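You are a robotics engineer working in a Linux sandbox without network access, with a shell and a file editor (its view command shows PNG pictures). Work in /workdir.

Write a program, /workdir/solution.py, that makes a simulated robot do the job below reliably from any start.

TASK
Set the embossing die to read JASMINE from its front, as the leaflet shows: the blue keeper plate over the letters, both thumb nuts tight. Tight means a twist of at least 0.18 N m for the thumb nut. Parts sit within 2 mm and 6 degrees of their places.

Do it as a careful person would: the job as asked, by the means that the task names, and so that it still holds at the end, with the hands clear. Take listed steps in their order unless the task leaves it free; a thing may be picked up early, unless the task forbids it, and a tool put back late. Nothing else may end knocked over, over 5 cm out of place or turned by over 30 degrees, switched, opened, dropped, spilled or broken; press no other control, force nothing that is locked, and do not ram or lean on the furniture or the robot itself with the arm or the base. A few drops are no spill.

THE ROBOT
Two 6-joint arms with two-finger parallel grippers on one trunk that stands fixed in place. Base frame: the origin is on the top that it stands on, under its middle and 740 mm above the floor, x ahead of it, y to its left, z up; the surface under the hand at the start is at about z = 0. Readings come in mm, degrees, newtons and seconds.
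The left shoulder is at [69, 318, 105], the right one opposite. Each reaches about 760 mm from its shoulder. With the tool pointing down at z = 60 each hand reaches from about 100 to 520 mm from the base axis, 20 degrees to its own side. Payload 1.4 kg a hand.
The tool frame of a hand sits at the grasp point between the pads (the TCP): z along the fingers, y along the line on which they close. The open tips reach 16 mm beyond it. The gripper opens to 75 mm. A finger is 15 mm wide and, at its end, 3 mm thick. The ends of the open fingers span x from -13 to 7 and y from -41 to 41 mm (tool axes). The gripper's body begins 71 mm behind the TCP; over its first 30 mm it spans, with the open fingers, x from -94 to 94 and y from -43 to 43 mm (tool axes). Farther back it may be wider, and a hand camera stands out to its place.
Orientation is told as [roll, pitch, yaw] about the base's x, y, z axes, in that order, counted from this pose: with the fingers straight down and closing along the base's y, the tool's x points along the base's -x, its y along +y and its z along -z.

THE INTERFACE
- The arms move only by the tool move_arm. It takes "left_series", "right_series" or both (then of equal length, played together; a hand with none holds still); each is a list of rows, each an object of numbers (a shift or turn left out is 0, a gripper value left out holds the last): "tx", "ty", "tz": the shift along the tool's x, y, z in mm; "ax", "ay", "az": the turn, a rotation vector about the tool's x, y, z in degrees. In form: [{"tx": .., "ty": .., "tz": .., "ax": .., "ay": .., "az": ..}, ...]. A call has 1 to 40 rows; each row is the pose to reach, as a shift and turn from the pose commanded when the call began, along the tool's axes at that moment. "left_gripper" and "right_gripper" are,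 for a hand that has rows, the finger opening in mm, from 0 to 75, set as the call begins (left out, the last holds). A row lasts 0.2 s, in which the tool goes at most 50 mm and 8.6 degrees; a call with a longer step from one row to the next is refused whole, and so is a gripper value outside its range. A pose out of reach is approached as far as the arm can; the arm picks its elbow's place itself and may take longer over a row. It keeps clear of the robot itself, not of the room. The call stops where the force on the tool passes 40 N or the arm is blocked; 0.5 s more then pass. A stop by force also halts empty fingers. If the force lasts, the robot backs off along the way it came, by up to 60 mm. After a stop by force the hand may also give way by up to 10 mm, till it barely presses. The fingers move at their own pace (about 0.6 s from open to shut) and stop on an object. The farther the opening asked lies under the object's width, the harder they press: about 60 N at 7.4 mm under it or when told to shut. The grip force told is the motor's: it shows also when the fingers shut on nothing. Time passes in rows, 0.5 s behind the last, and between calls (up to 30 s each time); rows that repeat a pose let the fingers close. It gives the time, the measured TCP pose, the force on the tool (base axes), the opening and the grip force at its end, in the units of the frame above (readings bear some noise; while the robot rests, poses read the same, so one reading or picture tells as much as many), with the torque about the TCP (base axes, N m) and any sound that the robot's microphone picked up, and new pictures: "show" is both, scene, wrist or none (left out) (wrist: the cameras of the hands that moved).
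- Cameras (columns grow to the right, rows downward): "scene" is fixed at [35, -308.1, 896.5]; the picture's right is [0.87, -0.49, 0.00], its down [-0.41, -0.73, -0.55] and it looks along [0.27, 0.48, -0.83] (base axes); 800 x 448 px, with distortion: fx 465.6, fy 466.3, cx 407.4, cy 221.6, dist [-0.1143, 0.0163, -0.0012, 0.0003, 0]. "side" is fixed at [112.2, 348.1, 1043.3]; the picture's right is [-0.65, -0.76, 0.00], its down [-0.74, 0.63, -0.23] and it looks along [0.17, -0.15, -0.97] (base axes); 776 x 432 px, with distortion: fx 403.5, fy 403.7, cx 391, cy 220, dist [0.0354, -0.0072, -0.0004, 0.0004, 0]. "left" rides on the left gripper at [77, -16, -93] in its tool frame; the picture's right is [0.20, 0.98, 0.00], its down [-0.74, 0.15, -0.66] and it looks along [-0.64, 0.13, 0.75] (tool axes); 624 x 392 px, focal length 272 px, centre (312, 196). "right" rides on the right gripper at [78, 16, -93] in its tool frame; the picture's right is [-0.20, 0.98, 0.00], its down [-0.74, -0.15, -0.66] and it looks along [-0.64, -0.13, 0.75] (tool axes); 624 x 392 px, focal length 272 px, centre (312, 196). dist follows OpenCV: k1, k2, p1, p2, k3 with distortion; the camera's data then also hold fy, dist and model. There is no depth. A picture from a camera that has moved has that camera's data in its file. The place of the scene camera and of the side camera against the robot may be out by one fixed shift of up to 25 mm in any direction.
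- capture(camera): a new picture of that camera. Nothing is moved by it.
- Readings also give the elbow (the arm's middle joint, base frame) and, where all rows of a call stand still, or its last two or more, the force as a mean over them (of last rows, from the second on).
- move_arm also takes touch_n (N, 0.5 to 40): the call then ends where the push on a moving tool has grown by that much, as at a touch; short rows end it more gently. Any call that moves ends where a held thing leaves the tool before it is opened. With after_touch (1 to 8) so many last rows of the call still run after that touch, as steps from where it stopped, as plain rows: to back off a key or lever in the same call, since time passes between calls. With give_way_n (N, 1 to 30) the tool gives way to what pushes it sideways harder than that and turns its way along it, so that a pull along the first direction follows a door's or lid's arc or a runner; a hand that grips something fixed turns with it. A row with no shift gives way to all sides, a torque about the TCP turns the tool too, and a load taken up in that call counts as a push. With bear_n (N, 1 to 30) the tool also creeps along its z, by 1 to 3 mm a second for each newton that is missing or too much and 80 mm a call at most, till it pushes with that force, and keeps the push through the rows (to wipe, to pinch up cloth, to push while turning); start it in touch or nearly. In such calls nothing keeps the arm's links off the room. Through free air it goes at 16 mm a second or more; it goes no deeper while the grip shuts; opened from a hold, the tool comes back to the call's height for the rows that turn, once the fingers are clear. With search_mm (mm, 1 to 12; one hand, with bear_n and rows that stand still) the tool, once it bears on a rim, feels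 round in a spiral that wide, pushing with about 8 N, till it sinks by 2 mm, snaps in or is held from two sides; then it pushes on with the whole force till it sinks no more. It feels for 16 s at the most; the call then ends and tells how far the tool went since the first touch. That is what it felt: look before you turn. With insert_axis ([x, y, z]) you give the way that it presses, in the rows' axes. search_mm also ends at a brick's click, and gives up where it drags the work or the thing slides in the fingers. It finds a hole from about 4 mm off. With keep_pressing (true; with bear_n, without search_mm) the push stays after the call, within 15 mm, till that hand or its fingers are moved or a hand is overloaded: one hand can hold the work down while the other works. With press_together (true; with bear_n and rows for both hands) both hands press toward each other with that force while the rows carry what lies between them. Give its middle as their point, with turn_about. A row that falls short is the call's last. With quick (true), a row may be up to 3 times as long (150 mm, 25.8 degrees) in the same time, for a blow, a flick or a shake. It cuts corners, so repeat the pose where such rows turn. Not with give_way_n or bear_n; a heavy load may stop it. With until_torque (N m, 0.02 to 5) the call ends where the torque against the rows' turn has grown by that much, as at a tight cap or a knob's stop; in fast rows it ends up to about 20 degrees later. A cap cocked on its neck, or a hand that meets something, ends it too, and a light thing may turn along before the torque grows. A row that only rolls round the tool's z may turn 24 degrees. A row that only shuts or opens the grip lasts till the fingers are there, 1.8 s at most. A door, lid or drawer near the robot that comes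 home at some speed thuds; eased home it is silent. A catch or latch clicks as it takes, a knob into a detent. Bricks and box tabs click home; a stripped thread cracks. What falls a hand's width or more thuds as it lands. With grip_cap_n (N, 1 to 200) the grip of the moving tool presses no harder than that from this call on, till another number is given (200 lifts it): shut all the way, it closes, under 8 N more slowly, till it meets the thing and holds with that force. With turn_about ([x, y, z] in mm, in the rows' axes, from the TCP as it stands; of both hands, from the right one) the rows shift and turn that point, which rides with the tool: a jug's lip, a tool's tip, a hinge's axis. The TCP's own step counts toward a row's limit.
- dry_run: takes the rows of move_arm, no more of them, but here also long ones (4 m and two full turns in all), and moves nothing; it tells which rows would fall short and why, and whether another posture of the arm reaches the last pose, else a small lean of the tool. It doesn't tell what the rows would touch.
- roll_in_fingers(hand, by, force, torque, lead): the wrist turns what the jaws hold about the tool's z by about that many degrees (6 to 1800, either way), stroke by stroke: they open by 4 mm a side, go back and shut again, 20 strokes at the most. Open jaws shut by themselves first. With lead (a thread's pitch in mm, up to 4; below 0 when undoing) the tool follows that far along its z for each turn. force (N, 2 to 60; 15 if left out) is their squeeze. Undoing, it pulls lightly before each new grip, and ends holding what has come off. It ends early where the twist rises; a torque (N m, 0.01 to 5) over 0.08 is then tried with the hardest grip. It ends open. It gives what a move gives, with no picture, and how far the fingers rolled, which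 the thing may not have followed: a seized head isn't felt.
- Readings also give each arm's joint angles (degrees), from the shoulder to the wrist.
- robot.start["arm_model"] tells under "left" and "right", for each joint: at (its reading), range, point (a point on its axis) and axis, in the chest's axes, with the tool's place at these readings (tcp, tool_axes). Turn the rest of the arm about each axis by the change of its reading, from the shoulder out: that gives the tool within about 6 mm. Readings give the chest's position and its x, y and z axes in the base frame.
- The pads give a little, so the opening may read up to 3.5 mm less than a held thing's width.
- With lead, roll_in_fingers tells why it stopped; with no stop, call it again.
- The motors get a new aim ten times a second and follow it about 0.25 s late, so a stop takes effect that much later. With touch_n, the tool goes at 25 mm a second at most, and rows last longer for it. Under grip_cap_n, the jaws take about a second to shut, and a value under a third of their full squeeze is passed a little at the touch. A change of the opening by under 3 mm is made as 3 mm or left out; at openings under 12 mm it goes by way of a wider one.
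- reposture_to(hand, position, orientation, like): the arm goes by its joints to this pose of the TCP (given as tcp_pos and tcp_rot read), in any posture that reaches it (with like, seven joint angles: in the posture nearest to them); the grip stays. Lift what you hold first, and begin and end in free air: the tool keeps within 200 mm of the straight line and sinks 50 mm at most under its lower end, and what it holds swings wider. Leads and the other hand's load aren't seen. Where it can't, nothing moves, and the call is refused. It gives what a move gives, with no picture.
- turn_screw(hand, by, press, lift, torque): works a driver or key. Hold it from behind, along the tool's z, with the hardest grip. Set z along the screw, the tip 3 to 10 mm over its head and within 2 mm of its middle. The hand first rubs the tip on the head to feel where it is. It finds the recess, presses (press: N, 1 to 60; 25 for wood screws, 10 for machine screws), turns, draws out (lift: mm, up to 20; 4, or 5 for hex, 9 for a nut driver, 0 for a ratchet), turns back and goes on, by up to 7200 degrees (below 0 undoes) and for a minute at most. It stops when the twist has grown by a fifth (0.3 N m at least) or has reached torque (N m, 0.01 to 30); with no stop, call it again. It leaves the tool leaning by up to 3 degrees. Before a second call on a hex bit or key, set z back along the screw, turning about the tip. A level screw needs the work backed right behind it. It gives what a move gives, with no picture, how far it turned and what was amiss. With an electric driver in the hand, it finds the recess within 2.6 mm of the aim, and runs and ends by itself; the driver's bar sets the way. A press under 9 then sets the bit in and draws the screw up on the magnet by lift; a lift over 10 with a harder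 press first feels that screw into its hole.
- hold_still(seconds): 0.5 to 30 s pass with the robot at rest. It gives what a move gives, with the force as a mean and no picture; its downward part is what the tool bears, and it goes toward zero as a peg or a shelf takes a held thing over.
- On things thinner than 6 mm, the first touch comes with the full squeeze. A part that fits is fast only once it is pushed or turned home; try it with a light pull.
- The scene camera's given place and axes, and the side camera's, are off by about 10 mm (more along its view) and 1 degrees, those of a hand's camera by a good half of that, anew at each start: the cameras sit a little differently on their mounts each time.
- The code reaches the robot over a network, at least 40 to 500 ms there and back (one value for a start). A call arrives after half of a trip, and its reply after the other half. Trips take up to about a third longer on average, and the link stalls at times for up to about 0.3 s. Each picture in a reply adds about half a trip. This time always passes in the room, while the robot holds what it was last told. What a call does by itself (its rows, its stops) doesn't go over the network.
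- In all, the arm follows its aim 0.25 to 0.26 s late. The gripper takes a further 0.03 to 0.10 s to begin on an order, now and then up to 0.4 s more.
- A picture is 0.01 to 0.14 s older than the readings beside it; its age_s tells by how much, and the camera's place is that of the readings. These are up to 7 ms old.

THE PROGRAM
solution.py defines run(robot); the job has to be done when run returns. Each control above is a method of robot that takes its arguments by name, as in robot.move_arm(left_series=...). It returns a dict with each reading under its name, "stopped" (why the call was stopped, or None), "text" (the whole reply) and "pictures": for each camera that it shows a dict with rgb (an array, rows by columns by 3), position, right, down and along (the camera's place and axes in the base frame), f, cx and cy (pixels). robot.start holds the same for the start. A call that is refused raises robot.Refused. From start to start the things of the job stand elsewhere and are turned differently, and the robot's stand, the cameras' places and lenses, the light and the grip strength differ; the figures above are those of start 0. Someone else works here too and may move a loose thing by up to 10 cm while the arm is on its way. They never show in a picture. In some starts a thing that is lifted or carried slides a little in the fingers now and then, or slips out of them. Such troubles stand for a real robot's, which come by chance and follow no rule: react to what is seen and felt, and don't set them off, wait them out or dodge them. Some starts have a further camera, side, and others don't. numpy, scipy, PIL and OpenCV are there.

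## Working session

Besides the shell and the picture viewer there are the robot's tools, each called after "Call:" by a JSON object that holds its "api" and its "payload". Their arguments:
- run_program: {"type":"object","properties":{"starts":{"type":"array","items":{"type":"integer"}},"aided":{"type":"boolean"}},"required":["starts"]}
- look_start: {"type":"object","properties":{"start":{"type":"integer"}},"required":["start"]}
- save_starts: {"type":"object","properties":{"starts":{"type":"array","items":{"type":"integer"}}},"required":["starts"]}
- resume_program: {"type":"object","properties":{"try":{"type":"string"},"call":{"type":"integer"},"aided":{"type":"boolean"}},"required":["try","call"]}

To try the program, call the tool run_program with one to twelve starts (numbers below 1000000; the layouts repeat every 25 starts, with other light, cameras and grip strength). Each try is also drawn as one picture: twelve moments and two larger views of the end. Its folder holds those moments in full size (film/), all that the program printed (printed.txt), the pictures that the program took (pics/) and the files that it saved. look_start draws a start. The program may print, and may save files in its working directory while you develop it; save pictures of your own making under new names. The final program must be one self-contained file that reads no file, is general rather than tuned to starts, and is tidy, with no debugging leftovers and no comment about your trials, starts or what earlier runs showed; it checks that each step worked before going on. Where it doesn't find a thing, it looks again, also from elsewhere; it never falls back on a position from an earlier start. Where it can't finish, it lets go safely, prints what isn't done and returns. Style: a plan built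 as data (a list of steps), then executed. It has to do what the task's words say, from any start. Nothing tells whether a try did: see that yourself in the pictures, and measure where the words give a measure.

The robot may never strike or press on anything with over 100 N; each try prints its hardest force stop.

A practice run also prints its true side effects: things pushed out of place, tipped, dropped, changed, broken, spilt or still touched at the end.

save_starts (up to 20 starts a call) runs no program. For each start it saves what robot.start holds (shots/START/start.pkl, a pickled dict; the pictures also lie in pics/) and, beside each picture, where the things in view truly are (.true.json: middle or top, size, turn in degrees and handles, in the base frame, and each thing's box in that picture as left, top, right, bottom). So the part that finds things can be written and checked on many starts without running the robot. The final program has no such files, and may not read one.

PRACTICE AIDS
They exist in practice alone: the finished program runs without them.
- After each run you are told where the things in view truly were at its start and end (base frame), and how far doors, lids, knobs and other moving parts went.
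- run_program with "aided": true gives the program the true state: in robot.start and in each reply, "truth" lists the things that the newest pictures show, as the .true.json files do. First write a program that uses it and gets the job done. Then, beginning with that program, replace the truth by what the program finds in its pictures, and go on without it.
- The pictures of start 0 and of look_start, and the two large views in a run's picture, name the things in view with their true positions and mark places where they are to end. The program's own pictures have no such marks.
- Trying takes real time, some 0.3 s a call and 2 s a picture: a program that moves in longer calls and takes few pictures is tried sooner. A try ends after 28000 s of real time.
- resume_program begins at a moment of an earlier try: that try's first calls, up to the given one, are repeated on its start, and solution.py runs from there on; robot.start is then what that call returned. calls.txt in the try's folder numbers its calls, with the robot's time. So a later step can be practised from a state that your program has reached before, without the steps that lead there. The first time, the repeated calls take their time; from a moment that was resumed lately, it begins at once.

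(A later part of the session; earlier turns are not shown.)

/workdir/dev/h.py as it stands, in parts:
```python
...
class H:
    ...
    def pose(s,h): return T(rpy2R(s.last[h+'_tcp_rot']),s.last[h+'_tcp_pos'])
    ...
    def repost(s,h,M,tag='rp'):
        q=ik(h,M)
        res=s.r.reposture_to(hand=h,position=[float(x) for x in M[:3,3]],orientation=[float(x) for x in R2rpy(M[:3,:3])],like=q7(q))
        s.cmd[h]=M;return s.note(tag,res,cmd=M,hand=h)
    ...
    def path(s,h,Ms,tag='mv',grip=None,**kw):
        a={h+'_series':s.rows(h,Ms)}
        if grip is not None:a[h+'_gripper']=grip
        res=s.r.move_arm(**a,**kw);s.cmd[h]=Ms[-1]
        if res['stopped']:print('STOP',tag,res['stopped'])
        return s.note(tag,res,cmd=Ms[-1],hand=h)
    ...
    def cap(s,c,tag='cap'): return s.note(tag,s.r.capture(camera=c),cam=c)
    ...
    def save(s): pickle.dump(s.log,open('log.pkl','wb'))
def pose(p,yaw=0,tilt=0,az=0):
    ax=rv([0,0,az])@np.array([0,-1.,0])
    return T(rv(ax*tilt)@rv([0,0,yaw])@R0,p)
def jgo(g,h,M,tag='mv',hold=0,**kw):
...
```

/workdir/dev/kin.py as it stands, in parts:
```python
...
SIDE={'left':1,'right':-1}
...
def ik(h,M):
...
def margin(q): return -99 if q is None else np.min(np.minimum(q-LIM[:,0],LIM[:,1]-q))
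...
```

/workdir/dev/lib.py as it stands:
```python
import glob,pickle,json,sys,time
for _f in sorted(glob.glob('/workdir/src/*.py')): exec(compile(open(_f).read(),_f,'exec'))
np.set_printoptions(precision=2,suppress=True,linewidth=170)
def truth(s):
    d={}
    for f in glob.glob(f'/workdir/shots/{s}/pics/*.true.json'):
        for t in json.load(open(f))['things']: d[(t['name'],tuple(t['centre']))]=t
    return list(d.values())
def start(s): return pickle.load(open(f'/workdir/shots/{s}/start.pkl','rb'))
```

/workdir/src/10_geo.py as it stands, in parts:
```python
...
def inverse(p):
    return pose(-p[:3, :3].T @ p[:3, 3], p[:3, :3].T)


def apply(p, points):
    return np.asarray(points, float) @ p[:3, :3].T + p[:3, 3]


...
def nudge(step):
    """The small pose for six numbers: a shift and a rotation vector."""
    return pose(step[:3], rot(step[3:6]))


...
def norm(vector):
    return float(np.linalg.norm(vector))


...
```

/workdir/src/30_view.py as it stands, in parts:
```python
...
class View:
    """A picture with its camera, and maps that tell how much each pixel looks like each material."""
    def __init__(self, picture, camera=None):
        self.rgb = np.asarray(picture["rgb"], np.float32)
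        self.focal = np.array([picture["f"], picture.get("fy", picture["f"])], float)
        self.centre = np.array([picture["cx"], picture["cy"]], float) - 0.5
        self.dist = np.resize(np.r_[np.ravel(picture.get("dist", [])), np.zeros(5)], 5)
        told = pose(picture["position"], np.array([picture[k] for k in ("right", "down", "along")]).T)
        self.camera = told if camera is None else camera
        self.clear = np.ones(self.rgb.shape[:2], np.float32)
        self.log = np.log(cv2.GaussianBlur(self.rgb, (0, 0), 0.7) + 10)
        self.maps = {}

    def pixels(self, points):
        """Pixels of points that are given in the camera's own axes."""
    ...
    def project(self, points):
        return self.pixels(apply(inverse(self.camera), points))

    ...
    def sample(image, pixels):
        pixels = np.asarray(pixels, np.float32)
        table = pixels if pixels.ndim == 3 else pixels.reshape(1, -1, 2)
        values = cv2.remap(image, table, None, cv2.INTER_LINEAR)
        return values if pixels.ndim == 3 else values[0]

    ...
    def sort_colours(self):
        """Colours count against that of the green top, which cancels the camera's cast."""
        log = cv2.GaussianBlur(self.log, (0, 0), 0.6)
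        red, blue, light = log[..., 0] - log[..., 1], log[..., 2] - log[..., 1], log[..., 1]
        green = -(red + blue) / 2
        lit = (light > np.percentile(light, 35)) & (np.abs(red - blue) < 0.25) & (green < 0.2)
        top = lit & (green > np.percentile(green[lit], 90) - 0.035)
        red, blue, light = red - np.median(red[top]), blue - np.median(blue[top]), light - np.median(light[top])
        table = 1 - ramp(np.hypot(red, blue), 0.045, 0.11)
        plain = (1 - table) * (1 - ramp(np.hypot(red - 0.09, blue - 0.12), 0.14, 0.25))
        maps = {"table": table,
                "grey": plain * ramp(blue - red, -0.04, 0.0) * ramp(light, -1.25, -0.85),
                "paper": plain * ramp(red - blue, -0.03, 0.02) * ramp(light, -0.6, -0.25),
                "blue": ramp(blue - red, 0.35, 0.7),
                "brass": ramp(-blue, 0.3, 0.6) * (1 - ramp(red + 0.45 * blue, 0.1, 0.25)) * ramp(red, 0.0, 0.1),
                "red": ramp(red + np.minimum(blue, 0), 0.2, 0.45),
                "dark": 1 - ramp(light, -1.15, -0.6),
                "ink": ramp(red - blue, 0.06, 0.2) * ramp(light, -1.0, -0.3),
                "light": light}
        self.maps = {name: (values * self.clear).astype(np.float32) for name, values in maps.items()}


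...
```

```bash
cd /workdir; ls runs; for d in runs/005*; do tail -1 $d/printed.txt; done; grep step runs/*_start0/printed.txt | cut -d: -f2
```

```text
002_start1
004_start0
005_start0
005_start6
005_start7
117.89884638786316
70.5673816204071
67.80812811851501
step 0 0 [-0.5 -1.6  4.1] [ 0.17 -0.25 -0.72  0.67 -0.3   0.07] [-0.8, -0.2, 0.9]
step 0 1 [ 0.  -1.2  4. ] [ 0.17 -0.42 -0.51  0.53 -0.3   0.07] [-0.6, 0.2, 1.3]
step 0 2 [ 0.6 -0.7  2.9] [ 0.08 -0.29 -0.3   0.59 -0.3   0.08] [-0.5, -0.4, 0.8]
step 0 3 [ 0.5 -0.7  1.8] [ 0.19 -0.26 -0.09  0.55 -0.3   0.19] [-0.9, -0.1, 0.4]
step 0 4 [ 0.5 -0.6  1.8] [ 0.29 -0.43  0.13  0.51 -0.3   0.29] [-1.3, 1.5, -0.5]
step 0 5 [1.3 0.4 0.4] [ 0.2  -0.3   0.34  0.46 -0.3   0.1 ] [-3.5, 1.1, -1.9]
step 0 6 [ 1.4  0.1 -0.1] [ 0.31 -0.37  0.45  0.32 -0.3   0.21] [-2.7, 1.7, -0.7]
step 0 5 [ 1.4  0.1 -0.1] [ 0.2  -0.2   0.24  0.36 -0.3   0.1 ] [-2.4, 1.1, -1.0]
step 0 4 [ 2.  -0.3  0.4] [ 0.09 -0.03 -0.07  0.51 -0.3  -0.01] [-2.3, 1.6, -1.3]
step 0 3 [ 1.6 -0.8  0.5] [ 0.09  0.14 -0.29  0.55 -0.3  -0.01] [-2.2, 0.0, -1.2]
step 0 2 [ 1.7 -0.7  0.5] [-0.02  0.31 -0.5   0.59 -0.3  -0.22] [-1.2, 0.2, 0.0]
step 0 1 [ 1.1 -1.2  0.7] [-0.03  0.48 -0.71  0.63 -0.3  -0.23] [1.5, -1.4, 0.2]
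step 0 0 [ 0.7 -1.3  0.5] [-0.03  0.65 -0.82  0.57 -0.3  -0.33] [1.8, -1.2, 1.3]
step 0 -1 [ 0.1 -1.  -0.3] [-0.14  0.72 -0.83  0.51 -0.3  -0.44] [3.0, -1.9, 1.3]
step 0 -2 [-0.5 -0.8 -0.5] [-0.15  0.89 -0.94  0.65 -0.3  -0.35] [3.7, -2.9, 2.1]
step 0 -3 [-1.8 -0.1 -1.3] [-0.26  0.86 -0.74  0.59 -0.3  -0.46] [2.9, -1.6, 0.6]
step 0 -4 [-2.5 -0.1 -2.1] [-0.27  1.03 -0.65  0.42 -0.3  -0.47] [2.5, -1.3, 0.4]
step 0 -5 [-3.4 -0.3 -1.6] [-0.28  0.99 -0.75  0.46 -0.3  -0.48] [2.9, -1.1, 1.0]
step 0 -6 [-4.7  0.9 -1.5] [-0.39  0.76 -0.56  0.5  -0.3  -0.59] [1.0, -0.8, 1.2]
step 1 0 [-2.4  0.8  0. ] [-0.03 -0.15  0.18  0.37 -0.3  -0.03] [-1.7, 1.2, -1.2]
step 1 1 [-2.3  0.7  0. ] [ 0.1  -0.02  0.02  0.3  -0.3   0.1 ] [-1.0, 1.2, 0.5]
step 1 2 [-2.1  1.   0. ] [ 0.24  0.12 -0.15  0.33 -0.3   0.14] [-0.8, -0.4, -0.4]
step 1 3 [-1.7  0.5 -0.3] [ 0.38  0.25 -0.31  0.26 -0.3   0.28] [-0.4, -1.1, 0.4]
step 1 4 [-0.9  1.9  0. ] [ 0.22  0.38 -0.37  0.29 -0.3   0.12] [0.1, -0.8, 0.1]
step 1 5 [-0.7  2.4 -0.4] [ 0.26  0.41 -0.44  0.32 -0.3   0.16] [1.5, -2.5, 0.9]
step 1 6 [-0.8  2.5 -0.5] [ 0.4   0.55 -0.6   0.35 -0.3   0.3 ] [0.4, -1.5, -0.2]
step 1 5 [-0.8  2.5 -0.5] [ 0.26  0.41 -0.44  0.32 -0.3   0.16] [1.3, -1.6, 0.7]
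step 1 4 [-0.9  2.2 -0.5] [ 0.22  0.38 -0.27  0.29 -0.3   0.02] [0.9, -0.4, 0.8]
step 1 3 [-1.   2.2 -0.6] [ 0.08  0.25 -0.11  0.26 -0.3  -0.12] [0.3, -0.1, -0.4]
step 1 2 [-1.3  2.  -0.5] [ 0.04  0.12 -0.05  0.23 -0.3  -0.26] [-0.9, 0.3, -0.4]
step 1 1 [-1.4  1.8 -0.5] [-0.1  -0.02  0.12  0.3  -0.3  -0.3 ] [-1.8, 1.7, -1.8]
step 1 0 [-1.2  1.6 -0.6] [-0.23 -0.15  0.28  0.17 -0.3  -0.43] [-2.4, 2.6, -0.6]
step 1 -1 [-1.5  1.2 -0.4] [-0.27 -0.29  0.45  0.14 -0.3  -0.47] [-1.5, 1.5, 0.0]
step 1 -2 [-1.7  0.  -0.4] [-0.21 -0.22  0.41  0.11 -0.3  -0.41] [0.0, 0.7, 0.2]
step 1 -3 [-2.  -1.1 -0.2] [-0.14 -0.36  0.58  0.07 -0.3  -0.44] [-1.4, 2.2, -0.4]
step 1 -4 [-1.9 -1.2 -0.2] [-0.28 -0.49  0.75  0.04 -0.3  -0.58] [-0.5, 1.1, -1.2]
step 1 -5 [-1.7 -2.3 -0.1] [-0.31 -0.53  0.62  0.01 -0.3  -0.51] [-2.0, 1.4, -0.9]
step 1 -6 [-1.1 -4.1  0.1] [-0.24 -0.36  0.39  0.07 -0.3  -0.44] [-1.6, 2.3, -0.5]
step 2 0 [ 0.3 -2.6  0.3] [ 0.17  0.35 -0.52  0.17 -0.3  -0.03] [1.1, -0.8, 0.9]
step 2 1 [ 0.2 -2.1  0.4] [ 0.17  0.38 -0.32  0.05 -0.3  -0.03] [-0.3, -1.2, 0.1]
step 2 2 [-0.3 -1.9  0.6] [ 0.17  0.4  -0.23  0.02 -0.3  -0.03] [0.2, 0.0, -1.0]
step 2 3 [-1.1 -1.2  0.5] [ 0.17  0.43 -0.03  0.   -0.3  -0.03] [-0.6, 0.7, -1.6]
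step 2 4 [-1.  -1.2  0.6] [ 0.17  0.45  0.17 -0.22 -0.3  -0.03] [-0.2, 1.0, -1.6]
step 2 5 [-1.4 -1.   1.6] [ 0.17  0.48  0.27 -0.14 -0.3  -0.03] [-1.9, 0.2, -0.7]
step 2 6 [-1.2 -0.7  2.5] [ 0.07  0.5   0.17 -0.17 -0.3  -0.03] [-0.8, 0.8, -1.8]
step 2 5 [-1.  -0.9  2.4] [ 0.07  0.48 -0.03  0.06 -0.3  -0.03] [-0.2, 0.1, -1.0]
step 2 4 [-0.9 -0.9  2.4] [ 0.07  0.45 -0.23  0.18 -0.3  -0.03] [0.3, -0.3, -0.3]
step 2 3 [-0.7 -1.   2.3] [ 0.07  0.43 -0.33  0.4  -0.3  -0.03] [1.3, -1.6, 0.6]
step 2 2 [-0.5 -1.3  2.3] [ 0.07  0.4  -0.53  0.52 -0.3  -0.03] [0.8, -0.8, 0.1]
step 2 1 [-0.5 -1.5  1.6] [ 0.07  0.38 -0.62  0.55 -0.3  -0.03] [0.1, -1.2, 1.0]
step 2 0 [-0.2 -1.3  0.4] [ 0.07  0.35 -0.52  0.47 -0.3  -0.03] [-1.5, 0.5, -0.2]
step 2 -1 [-0.3 -1.7  0.5] [ 0.17  0.32 -0.71  0.59 -0.3  -0.03] [0.5, -1.0, 1.3]
step 2 -2 [-1.2 -1.6 -1.1] [ 0.17  0.29 -0.51  0.61 -0.3  -0.03] [1.4, -0.7, 0.7]
step 2 -3 [-1.  -1.6 -1.5] [ 0.17  0.26 -0.7   0.64 -0.3  -0.03] [0.2, -0.2, 0.1]
step 2 -4 [-0.6 -1.3 -2.6] [ 0.07  0.23 -0.59  0.66 -0.3  -0.03] [0.5, -0.7, 1.7]
step 2 -5 [-0.6 -1.5 -3.1] [ 0.17  0.2  -0.68  0.68 -0.3  -0.03] [0.4, -0.7, 1.3]
step 2 -6 [-1.3 -0.9 -5.1] [ 0.17  0.17 -0.37  0.6  -0.3  -0.03] [1.2, -2.0, 0.9]
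```

```bash
cd /workdir
cat > dev/t2.py <<'E'
from lib import *
log=pickle.load(open('../runs/005_start0/log.pkl','rb'))
def g(im,sc=1,gam=.55): return (255*(cv2.resize(im[...,::-1],None,fx=sc,fy=sc,interpolation=cv2.INTER_CUBIC)/255.)**gam).astype(np.uint8)
F={l['tag']:l for l in log}
ims=[g(F[f'finger_{h}_{w}']['res']['pictures'][h]['rgb']) for h in('left','right') for w in (75,30,0)]
b=[g(l['res']['pictures']['left']['rgb']) for l in log if l['tag']=='body']
ims+=[b[0],b[1],b[2]]
cv2.imwrite('m.png',np.vstack([np.hstack(ims[i:i+3]) for i in (0,3,6)]))
print([l['res'].keys() for l in log if l['tag']=='body'][1])
E
cd dev; python3 t2.py
```

```text
dict_keys(['stopped', 'text', 'taken', 'truth', 'pictures'])
```

View /workdir/dev/m.png

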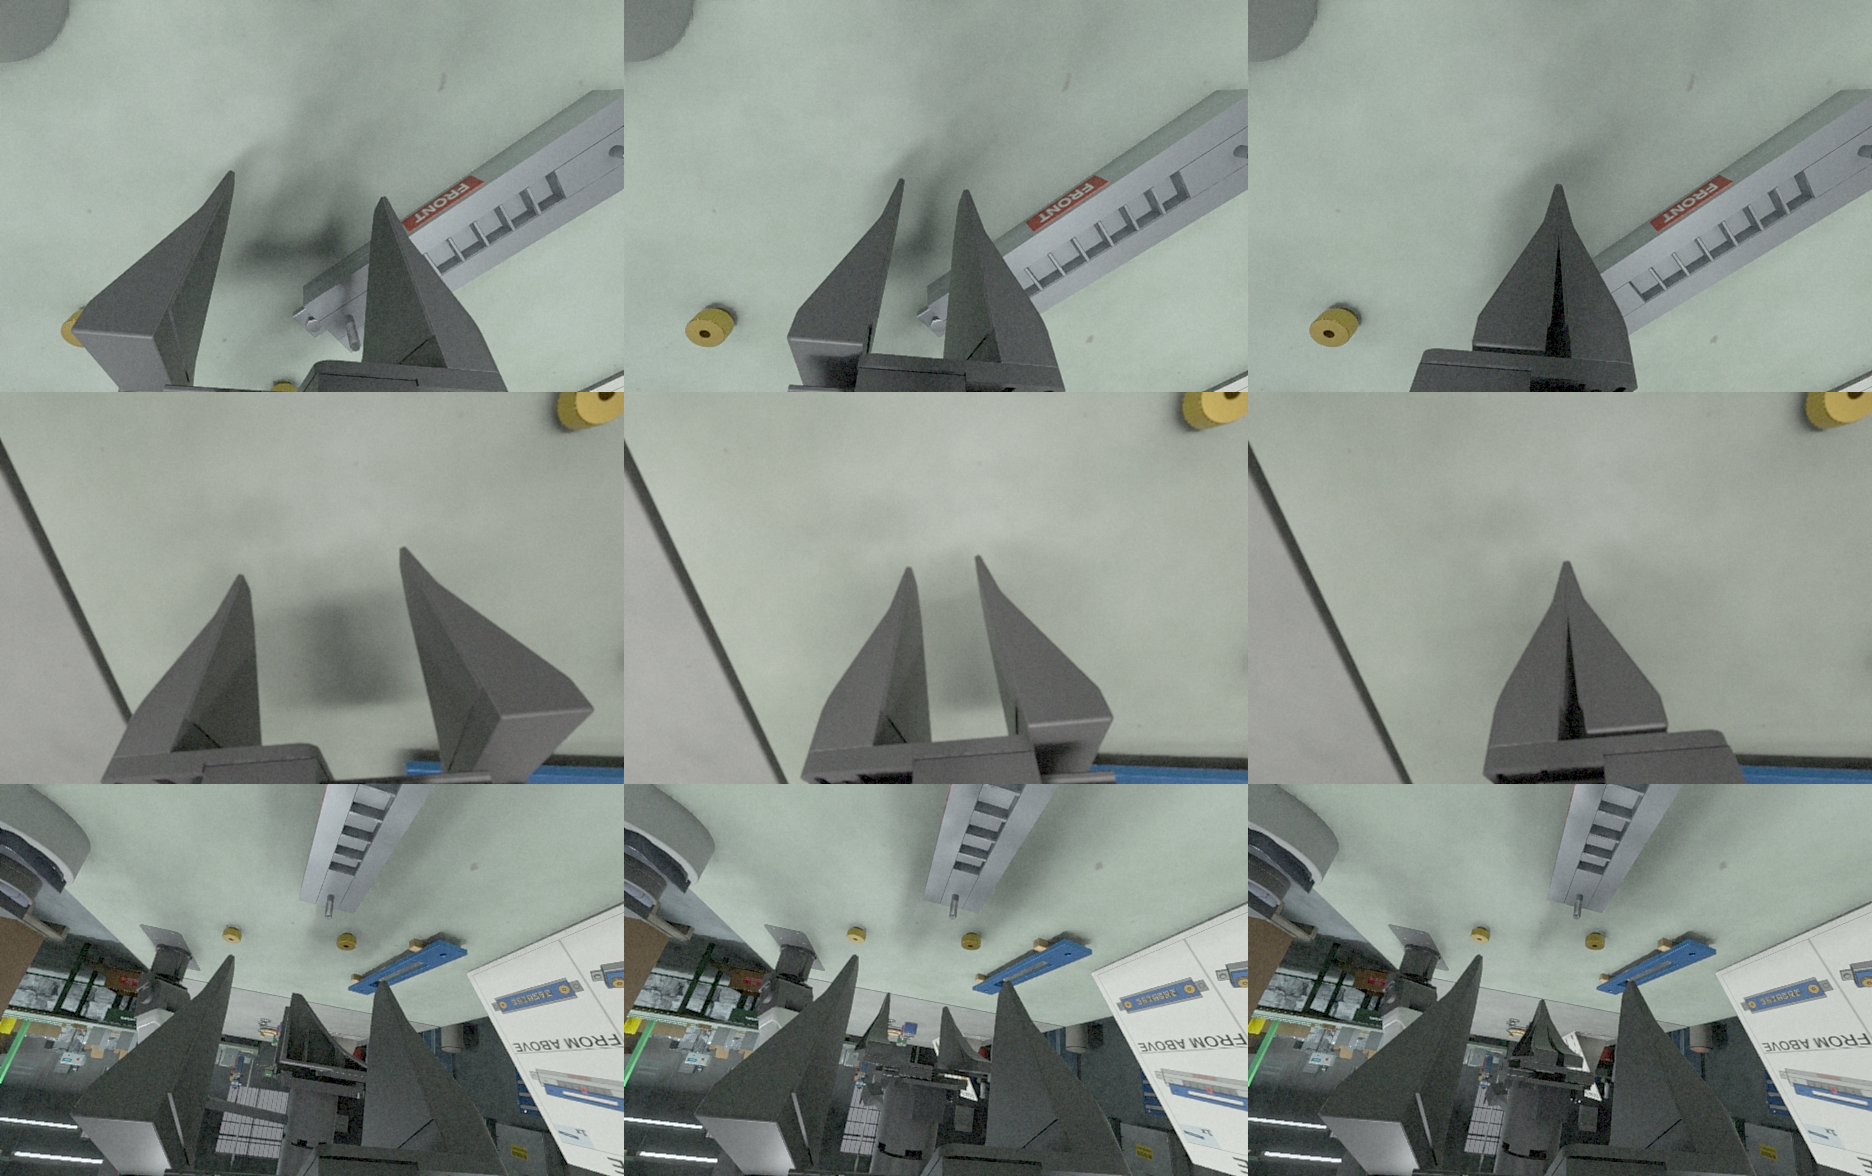

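```bash
cd /workdir; cat > solution.py <<'E'
import sys,os,time
sys.path.insert(0,'/workdir/dev')
from h import *
def run(robot):
    g=H(robot);t0=time.time()
    try:
        for h in SIDE: g.repost(h,g.pose(h))
        L,Rr='left','right'
        jgo(g,L,pose([260,400,200],yaw=0,tilt=10))
        for nm,p,yaw in (('blk',[351,364,62],18),('blk',[351,364,62],-72),('blk',[351,364,62],-30),('blk',[404,382,62],70),('blk',[321,456,62],-50),('blk',[359,519,70],18),('blk',[320,520,70],18),('blk',[380,430,70],18)):
            jgo(g,L,pose(p,yaw=yaw),nm,hold=2,show='wrist')
        jgo(g,L,pose([300,380,160],yaw=0))
        for nm,p,yaw,tilt in (('nut',[191,-146,40],45,0),('nut',[200,-137,36],45,35),('plate',[440,-240,60],80,0),('plate',[440,-240,60],10,0),('plate',[450,-146,70],80,10)):
            jgo(g,Rr,pose([p[0],p[1],110],yaw=yaw,tilt=tilt,az=yaw))
            jgo(g,Rr,pose(p,yaw=yaw,tilt=tilt,az=yaw),nm,hold=2,show='wrist')
            jgo(g,Rr,pose([p[0],p[1],110],yaw=yaw,tilt=tilt,az=yaw))
        jgo(g,Rr,pose([380,-20,150],yaw=45,tilt=40,az=45))
        for k,(yaw,grip) in enumerate(((135,75),(135,0),(45,75),(45,0))):
            M=pose([400,40,170 if yaw==45 else 120],yaw=yaw,tilt=80,az=45);print(ik(Rr,M))
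            jgo(g,Rr,M,grip=grip,hold=3)
            N=pose([440,-10,300],yaw=-50,tilt=12,az=-50) if 0 else pose([335,75,290],yaw=-55,tilt=0)
            best=None
            for tilt in range(-10,50,5):
                N=pose([345,45,275],yaw=-55,tilt=tilt,az=-45)
                if margin(ik(L,N))>1:break
            print(tilt,ik(L,N))
            jgo(g,L,N,'body',hold=2,show='wrist')
            g.cap('side','bodyside')
    finally: g.save()
E
```

```text
(no output)
```

Call:
{"api": "run_program", "payload": {"starts": [0]}}

```text
start 0: the program ran to its end; ended at 77 s after 40 calls; force stops 0; side effects: none; picture: runs/006_start0/film.png
truly, at the start (base frame, mm): letter j block middle [351.0, 364.0, 19.0], turned -72.0 degrees; letter a block middle [336.0, 410.0, 19.0], turned -72.0 degrees; letter s block middle [404.0, 382.0, 19.0], turned -72.0 degrees; letter m block middle [359.0, 519.0, 19.0], turned -72.0 degrees; letter i block middle [389.0, 427.0, 19.0], turned -72.0 degrees; letter n block middle [291.0, 547.0, 19.0], turned -72.0 degrees; letter e block middle [306.0, 501.0, 19.0], turned -72.0 degrees; keeper plate middle [468.0, -146.0, 18.0], turned -100.0 degrees; thumb nut middle [362.0, -86.0, 9.0], turned 113.0 degrees; thumb nut middle [191.0, -146.0, 9.0], turned 150.0 degrees; letter t block middle [344.0, 564.0, 19.0], turned -72.0 degrees; plate rest middle [468.0, -146.0, 7.0], turned -100.0 degrees; letter o block middle [321.0, 456.0, 19.0], turned -72.0 degrees; letter tray middle [348.0, 464.0, 7.0], turned -72.0 degrees; letter l block middle [374.0, 473.0, 19.0], turned -72.0 degrees
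truly, at the end (base frame, mm): letter j block middle [351.0, 364.0, 19.0], turned -72.0 degrees; letter a block middle [336.0, 410.0, 19.0], turned -72.0 degrees; letter s block middle [404.0, 382.0, 19.0], turned -72.0 degrees; letter m block middle [359.0, 519.0, 19.0], turned -72.0 degrees; letter i block middle [389.0, 427.0, 19.0], turned -72.0 degrees; letter n block middle [291.0, 547.0, 19.0], turned -72.0 degrees; letter e block middle [306.0, 501.0, 19.0], turned -72.0 degrees; keeper plate middle [468.0, -146.0, 18.0], turned -100.0 degrees; thumb nut middle [362.0, -86.0, 9.0], turned 113.0 degrees; thumb nut middle [191.0, -146.0, 9.0], turned 150.0 degrees; plate rest middle [468.0, -146.0, 7.0], turned -100.0 degrees; leaflet middle [679.0, 97.0, 133.0], turned -91.0 degrees; letter o block middle [321.0, 456.0, 19.0], turned -72.0 degrees
[ 52.9   15.48 139.85 -55.23  97.78 -88.62]
30 [ 42.69  16.3   51.98  81.74  88.84 -12.  ]
[ 52.9   15.48 139.85 -55.23  97.78 -88.62]
30 [ 42.69  16.3   51.98  81.74  88.84 -12.  ]
[ 45.     1.46 129.13 -30.59  90.     0.  ]
30 [ 42.69  16.3   51.98  81.74  88.84 -12.  ]
[ 45.     1.46 129.13 -30.59  90.     0.  ]
30 [ 42.69  16.3   51.98  81.74  88.84 -12.  ]
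```

```bash
cd /workdir/dev; cat > t2.py <<'E'
from lib import *
log=pickle.load(open('../runs/006_start0/log.pkl','rb'))
def g(im,sc=1,gam=.55): return (255*(cv2.resize(im[...,::-1],None,fx=sc,fy=sc,interpolation=cv2.INTER_CUBIC)/255.)**gam).astype(np.uint8)
b=[g(l['res']['pictures']['left']['rgb']) for l in log if l['tag']=='body']
s=[cv2.resize(g(l['res']['pictures']['side']['rgb'][60:256,330:642],2),(624,392)) for l in log if l['tag']=='bodyside']
n=[g(l['res']['pictures']['right']['rgb'][100:231,210:418],3)[:392] for l in log if l['tag']=='nut']
k=[g(l['res']['pictures']['left']['rgb'][70:201,200:408],3)[:392] for l in log if l['tag']=='blk']
ims=[b[0],b[1],b[2],s[0],s[2],n[0],n[1],k[1],k[2]]
cv2.imwrite('m.png',np.vstack([np.hstack(ims[i:i+3]) for i in (0,3,6)]))
E
python3 t2.py
```

```text
(no output)
```

View /workdir/dev/m.png

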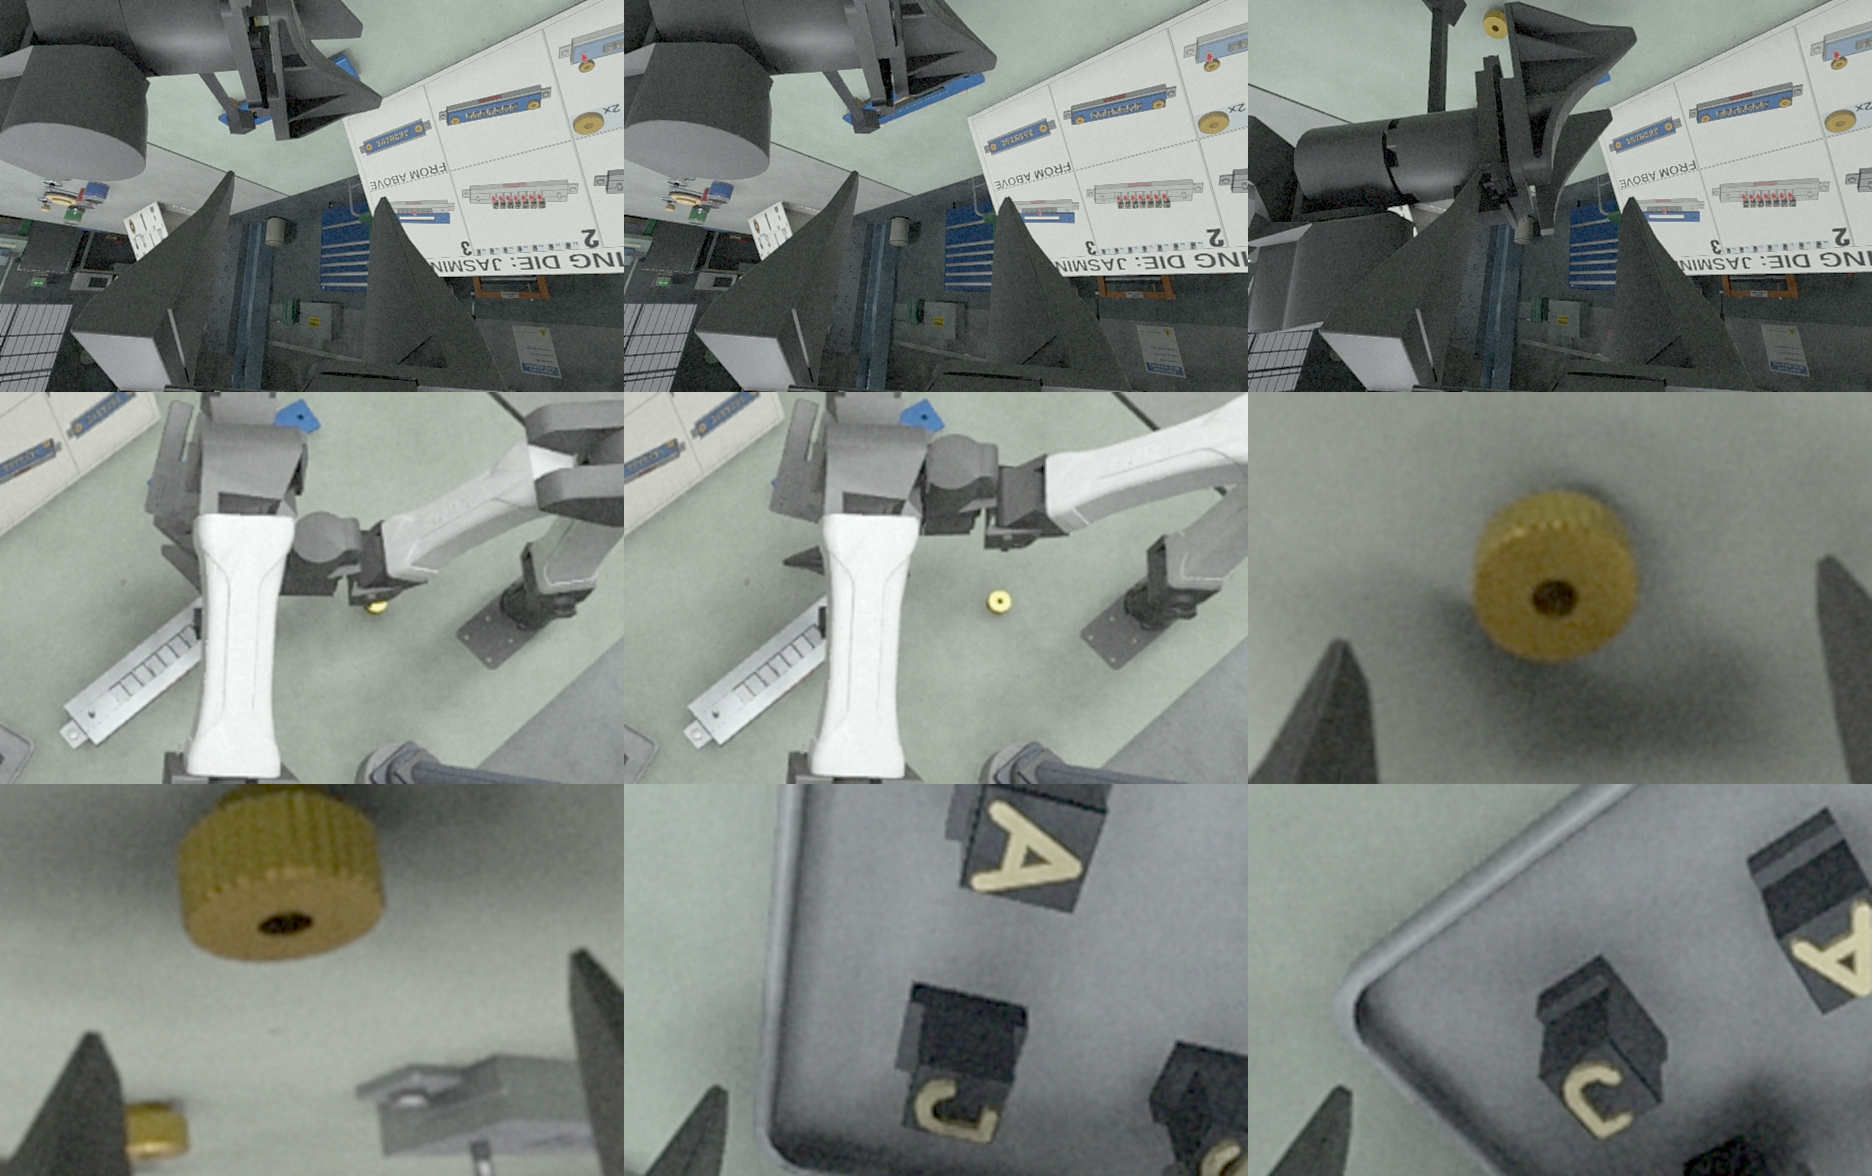

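```bash
cd /workdir; cat > src/32_edges.py <<'E'
# ---------------------------------------------------------------- fitting a shape's edges to a picture

LIGHT, GREEN, BLUE, BRASS, ANY = range(5)
CUES = np.array([[0.3, 0.45, 0.25], [-0.6, 1.7, -1.1], [-1.0, 0.0, 1.0], [0.75, 0.15, -0.9], [0.3, 0.45, 0.25]])


def edge(a, b, side, cue=LIGHT, step=2.5, weight=1.0):
    """Samples of a straight edge: point, tangent, the way in which the cue rises, cue and weight."""
    a, b = np.array(a, float), np.array(b, float)
    count = max(1, int((norm(b - a) - 1.5) / step))
    shares = 0.5 + (np.arange(count) - (count - 1) / 2) * step / norm(b - a)
    return np.array([[*(a + s * (b - a)), *(b - a) / norm(b - a), *side, cue, weight] for s in shares])


def rectangle(x0, x1, y0, y1, z, outward, cue=LIGHT, step=2.5, weight=1.0):
    """The four edges of a level rectangle; the cue rises outward (1) or inward (-1)."""
    corners = [(x0, y0, z), (x1, y0, z), (x1, y1, z), (x0, y1, z)]
    sides = outward * np.array([(0, -1, 0), (1, 0, 0), (0, 1, 0), (-1, 0, 0)])
    return np.vstack([edge(corners[k], corners[(k + 1) % 4], sides[k], cue, step, weight) for k in range(4)])


def circle(x, radius, z, outward, cue, count=24, weight=1.0):
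    angles = np.arange(count) * 2 * np.pi / count
    return np.array([[x + radius * c, radius * s, z, -s, c, 0, outward * c, outward * s, 0, cue, weight]
                     for c, s in zip(np.cos(angles), np.sin(angles))])


def flanks(x, radius, z0, z1, eye, outward, cue, step=2.0, weight=1.0):
    """The two outlines of an upright cylinder, seen from eye."""
    toward = np.arctan2(eye[1], eye[0] - x)
    spread = np.arccos(min(1.0, radius / max(np.hypot(eye[1], eye[0] - x), 1e-6)))
    ways = [np.array([np.cos(toward + s * spread), np.sin(toward + s * spread), 0]) for s in (-1, 1)]
    return np.vstack([edge(radius * w + (x, 0, z0), radius * w + (x, 0, z1), outward * w, cue, step, weight)
                      for w in ways])


def behind_boxes(points, eye, boxes, margin=-0.05):
    """Which points are hidden from the eye by boxes (x0, x1, y0, y1, z0, z1)."""
    boxes = np.asarray(boxes, float).reshape(-1, 3, 2)
    rays = eye - points
    rays = np.where(np.abs(rays) < 1e-9, 1e-9, rays)[:, None]
    a, b = (boxes[:, :, 0] - margin - points[:, None]) / rays, (boxes[:, :, 1] + margin - points[:, None]) / rays
    enter, leave = np.minimum(a, b).max(-1), np.maximum(a, b).min(-1)
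    return ((enter < leave) & (leave > 0) & (enter < 1)).any(1)


def seek_edges(view, samples, reach):
    """For edge samples in the camera's axes: their normals in the picture, how far along them
    the edge truly lies, and how plain it is."""
    at = view.pixels(samples[:, :3])
    along = view.pixels(samples[:, :3] + 0.1 * samples[:, 3:6]) - at
    along /= np.linalg.norm(along, axis=1, keepdims=True) + 1e-12
    normals = along[:, ::-1] * (1, -1)
    rising = ((view.pixels(samples[:, :3] + 0.1 * samples[:, 6:9]) - at) * normals).sum(1)
    normals *= np.where(rising < 0, -1, 1)[:, None]
    offsets = np.arange(-int(2 * reach) - 2, int(2 * reach) + 3) / 2
    lines = at[:, None] + offsets[None, :, None] * normals[:, None]
    colours = sum(view.sample(view.soft, lines + shift * along[:, None]) for shift in (-1.5, -0.5, 0.5, 1.5)) / 4
    cues = samples[:, 9].astype(int)
    profiles = (colours * CUES[cues][:, None]).sum(-1)
    slopes = (profiles[:, 2:] - profiles[:, :-2]) / (colours.mean((1, 2))[:, None] + 25)
    slopes[cues == ANY] = np.abs(slopes[cues == ANY])
    offsets = offsets[2:-2]
    before, middle, after = slopes[:, :-2], slopes[:, 1:-1], slopes[:, 2:]
    peaks = np.where((middle >= before) & (middle > after), np.maximum(middle, 0), 0)
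    pick = np.argmax(np.sqrt(peaks) * np.exp(-0.5 * (offsets / reach) ** 2), 1)
    rows = np.arange(len(pick))
    a, b, c = before[rows, pick], middle[rows, pick], after[rows, pick]
    distance = offsets[pick] + 0.25 * np.clip((a - c) / np.minimum(a - 2 * b + c, -1e-9), -1, 1)
    return at, normals, distance, peaks[rows, pick]


def placed(samples, p):
    result = samples.copy()
    result[:, :3] = apply(p, samples[:, :3])
    result[:, 3:6], result[:, 6:9] = samples[:, 3:6] @ p[:3, :3].T, samples[:, 6:9] @ p[:3, :3].T
    return result


E
sed -i 's/        self.log = np.log(cv2.GaussianBlur(self.rgb, (0, 0), 0.7) + 10)/        self.soft = cv2.GaussianBlur(self.rgb, (0, 0), 0.7)/; s/log = cv2.GaussianBlur(self.log, (0, 0), 0.6)/log = cv2.GaussianBlur(np.log(self.soft + 10), (0, 0), 0.6)/' src/30_view.py
cat > dev/fing.py <<'E'
from lib import *
from scipy.optimize import least_squares
def mount(h):
    s=1 if h=='left' else -1
    R=np.array([[0.2036*s,0.979,0],[-0.7388,0.1536*s,-0.6563],[-0.6425,0.1338*s,0.7545]]).T
    return pose((77.5,-16*s,-92.8),Rotation.from_matrix(R).as_matrix())
log=pickle.load(open('../runs/005_start0/log.pkl','rb'));F={l['tag']:l for l in log}
v=View(F['finger_left_75']['res']['pictures']['left'],mount('left'))
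def tri(a,b,wa,wb,s):
    f=lambda p:np.r_[v.project(p+[0,s*wa/2,0])-a,v.project(p+[0,s*wb/2,0])-b]
    r=least_squares(f,[0,0,0.]);return r.x,r.fun
if __name__=='__main__':
  for n,a,b in(('tip',(232,171),(308,184)),('k1',(204,208),(297,216)),('k2',(86,308),(230,317)),('corner',(72,331),(225,345)),('in',(152,336),(297,347))):print(n,*tri(a,b,75,0,-1))
  print(tri((384,197),(312,185),75,0,1))
  print(tri((375,215),(335,205),75,30,1))
  # back-inner edge on plane y=w/2
  for uv in((378,202),(375,215),(372,250),(368,300),(364,360)):
    ray=v.camera[:3,:3]@np.r_[(np.array(uv)-v.centre)/v.focal,1];print(uv,v.camera[:3,3]+ray*(37.5+16)/ray[1])
E
cd dev; python3 fing.py
```

```text
tip [-6.12 -0.36 14.02] [-0.05  0.31  0.05 -0.32]
k1 [ -4.24  -5.37 -13.13] [ 0.37 -2.59 -0.39  2.71]
k2 [ -2.93 -23.01 -57.5 ] [ 0.18 -1.97 -0.19  2.11]
corner [ -3.61 -22.83 -63.87] [-0.07  0.93  0.08 -0.99]
in [ -1.78  -3.56 -63.93] [ 0.02 -0.29 -0.03  0.31]
(array([-4.48,  1.3 , 11.26]), array([ 0.03, -0.16, -0.03,  0.16]))
(array([-16.23,   0.96,  11.07]), array([ 0.29, -1.92, -0.29,  1.88]))
(378, 202) [-9.15 37.5  12.09]
(375, 215) [-15.34  37.5    8.57]
(372, 250) [-26.78  37.5   -5.63]
(368, 300) [-41.89  37.5  -24.97]
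(364, 360) [-57.65  37.5  -46.79]
```

```bash
cd /workdir/dev; cat > fing2.py <<'E'
from fing import *
from scipy.sparse import lil_matrix
# polylines in the frame of the +y finger, y from the pad's face
E1=np.array([(0,1.8,15),(0.5,3,2),(1,5.4,-10),(2,23,-55),(2,23,-61)],float)
E3=np.array([(-4,0,15),(-10,0,11),(-21,0,-3),(-36,0,-22),(-50,0,-42)],float)
E2=np.array([(0,0,15),(0.5,0,0),(2,1.5,-30),(2,3.5,-60)],float)
def unpack(p):
    a,b,c=E1.copy(),E3.copy(),E2.copy()
    a+=p[:15].reshape(5,3);b+=p[15:30].reshape(5,3);c+=p[30:42].reshape(4,3);return a,b,c
def samples(L,w,h):
    a,b,c=L;s0=1 if h=='left' else -1;out=[]
    for s in(-1,1):
        S=[]
        def poly(P,side,n):
            for i,k in enumerate(n):
                for t in (np.arange(k)+.5)/k:
                    d=P[i+1]-P[i];S.append([*(P[i]+t*d),*d/norm(d),*side,LIGHT,1])
        poly(a,(0,1,0),(5,5,18,2))
        if s==s0 or w>50: poly(b,(0,-1,0),(3,7,9,8))
        elif 10<w<20: poly(c,(0,-1,0),(6,10,8))
        if w<5: S=S[:30]
        m=(a[0]+b[0])/2;d=a[0]-b[0];S+=[[*m,0,1,0,-.6,0,.8,LIGHT,1]]*2
        S=np.array(S);S[:,1]+=w/2;S[:,[1,4,7]]*=s;out.append(S)
    return np.vstack(out)
items=[];cams=[]
for s in range(25):
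    st=start(s)
    for h in('left','right'):
        cams.append((s,h));items.append((len(cams)-1,View(st['pictures'][h],np.eye(4)),75,h))
for h in('left','right'):
    for w in(75,60,16,0): items+=[(cams.index((0,h)),View(F[f'finger_{h}_{w}']['res']['pictures'][h],np.eye(4)),F[f'finger_{h}_{w}']['res'][h+'_gripper_width'],h)]*3
for s in(6,7):
    for h in('left','right'):
        for l in [l for l in pickle.load(open(f'../runs/005_start{s}/log.pkl','rb')) if l['tag']=='die_'+h][:3]: items.append((cams.index((s,h)),View(l['res']['pictures'][h],np.eye(4)),75,h))
p=np.zeros(42);X=np.zeros((len(cams),6))
def camof(i,x): return inverse(mount(cams[i][1])@nudge(x))
for i,v,w,h in items[:50]:
    S=samples(unpack(p),w,h);best=(-1,)
    for dx in np.arange(-14,15,1.5):
        for dy in np.arange(-14,15,1.5):
            x=np.array([dx,dy,0,0,0,0]);_,_,d,g=seek_edges(v,placed(S,camof(i,x)),2.5);sc=np.minimum(g,.1).sum()
            if sc>best[0]:best=(sc,x)
    X[i]=best[1]
for reach in(7,6,5,4,3,2,2):
    obs=[]
    for i,v,w,h in items:
        at,n,d,g=seek_edges(v,placed(samples(unpack(p),w,h),camof(i,X[i])),reach)
        obs.append((at+n*d[:,None],n,np.clip((g-.02)/.08,0,1)*(at[:,1]<385)))
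    def res(z):
        L=unpack(z[:42]);Xs=z[42:].reshape(-1,6);r=[];cache={}
        for (i,v,w,h),(o,n,g) in zip(items,obs):
            if (w,h) not in cache:cache[w,h]=samples(L,w,h)[:,:3]
            r.append(((v.pixels(apply(camof(i,Xs[i]),cache[w,h]))-o)*n).sum(1)*g/.4)
        pr=z[:42]/4;pr[[16,19,31]]*=100
        return np.r_[np.concatenate(r),pr,(Xs/[12,12,12,2,2,2]).ravel(),Xs[0::2].mean(0)/[1,1,1,.1,.1,.1],Xs[1::2].mean(0)/[1,1,1,.1,.1,.1]]
    z=np.r_[p,X.ravel()]
    for it in range(3):
        r=res(z);J=np.zeros((len(r),len(z)));N=sum(len(o[0]) for o in obs)
        for k in range(42):
            e=np.zeros(len(z));e[k]=1e-3;J[:,k]=(res(z+e)-r)/1e-3
        own=np.concatenate([[i]*len(o[0]) for (i,*_),o in zip(items,obs)])
        for k in range(6):
            e=np.zeros(len(z));e[42+k::6]=1e-3;d=(res(z+e)-r)/1e-3
            J[np.arange(N),42+own*6+k]=d[:N]
            for i in range(50): J[N+42+i*6+k,42+i*6+k]=d[N+42+i*6+k];J[N+42+300+(i%2)*6+k,42+i*6+k]=d[N+42+300+(i%2)*6+k]/25
        W=np.ones(len(r));W[:N]=1/(1+(r[:N]/(reach*.7))**2)
        z=z-np.linalg.solve(J.T@(J*W[:,None]),J.T@(W*r))
    p=z[:42];X=z[42:].reshape(-1,6);print(reach,np.median(np.abs(r[:N][r[:N]!=0]))*.4,flush=True)
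for L in unpack(p):print(np.round(L,2).tolist())
print(X[:6]);print(X[0::2].mean(0),X[1::2].mean(0),X.std(0))
pickle.dump((p,X,cams),open('fing.pkl','wb'))
ims=[]
for i,v,w,h in [items[k] for k in (50,56,62,68,3,8)]:
    im=(255*(cv2.resize(v.rgb[140:,60:560,::-1],None,fx=1.8,fy=1.8)/255)**.6).astype(np.uint8)
    for u in v.pixels(apply(camof(i,X[i]),samples(unpack(p),w,h)[:,:3])): cv2.circle(im,tuple(np.rint(((u-(60,140))+.5)*1.8-.5).astype(int)),1,(0,0,255),-1)
    ims.append(im)
cv2.imwrite('m.png',np.vstack([np.hstack(ims[i:i+2]) for i in(0,2,4)]))
E
time python3 fing2.py
```

```text
7 0.25335102611042815
6 0.1303790742112051
5 0.10622639946347077
4 0.10626484198428665
3 0.08951607649519011
2 0.07998171841549478
2 0.07779841690127148
[[5.46, 1.87, 19.53], [5.92, 5.95, -6.38], [6.49, 6.76, -13.24], [7.25, 23.3, -55.38], [4.08, 25.35, -56.3]]
[[0.99, 0.01, 15.69], [-5.68, 0.05, 15.71], [-18.64, 0.09, 1.65], [-38.89, 1.35, -21.27], [-54.12, 2.32, -38.22]]
[[5.83, 0.01, 15.9], [7.09, 0.04, -0.83], [-3.3, 1.11, -29.21], [-8.83, 2.69, -58.21]]
[[ 2.27 -7.54 -6.23  0.61 -0.29 -0.31]
 [-5.25 -0.37  2.27  1.03  0.56 -0.1 ]
 [-2.59  6.2  -2.76 -0.23 -0.71 -0.49]
 [-1.65 -1.25  5.38  0.84  0.74 -0.13]
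 [ 2.08  5.14 -4.95  0.18 -0.69 -0.64]
 [ 3.79  1.87  6.81  0.54  1.39  0.18]]
[ 0.9   0.94  0.57  0.08 -0.11  0.01] [-2.14  1.06  0.15 -0.04  0.43  0.01] [5.63 4.71 5.92 1.21 1.98 0.56]
real	0m28.464s
user	0m29.869s
sys	0m0.825s
```

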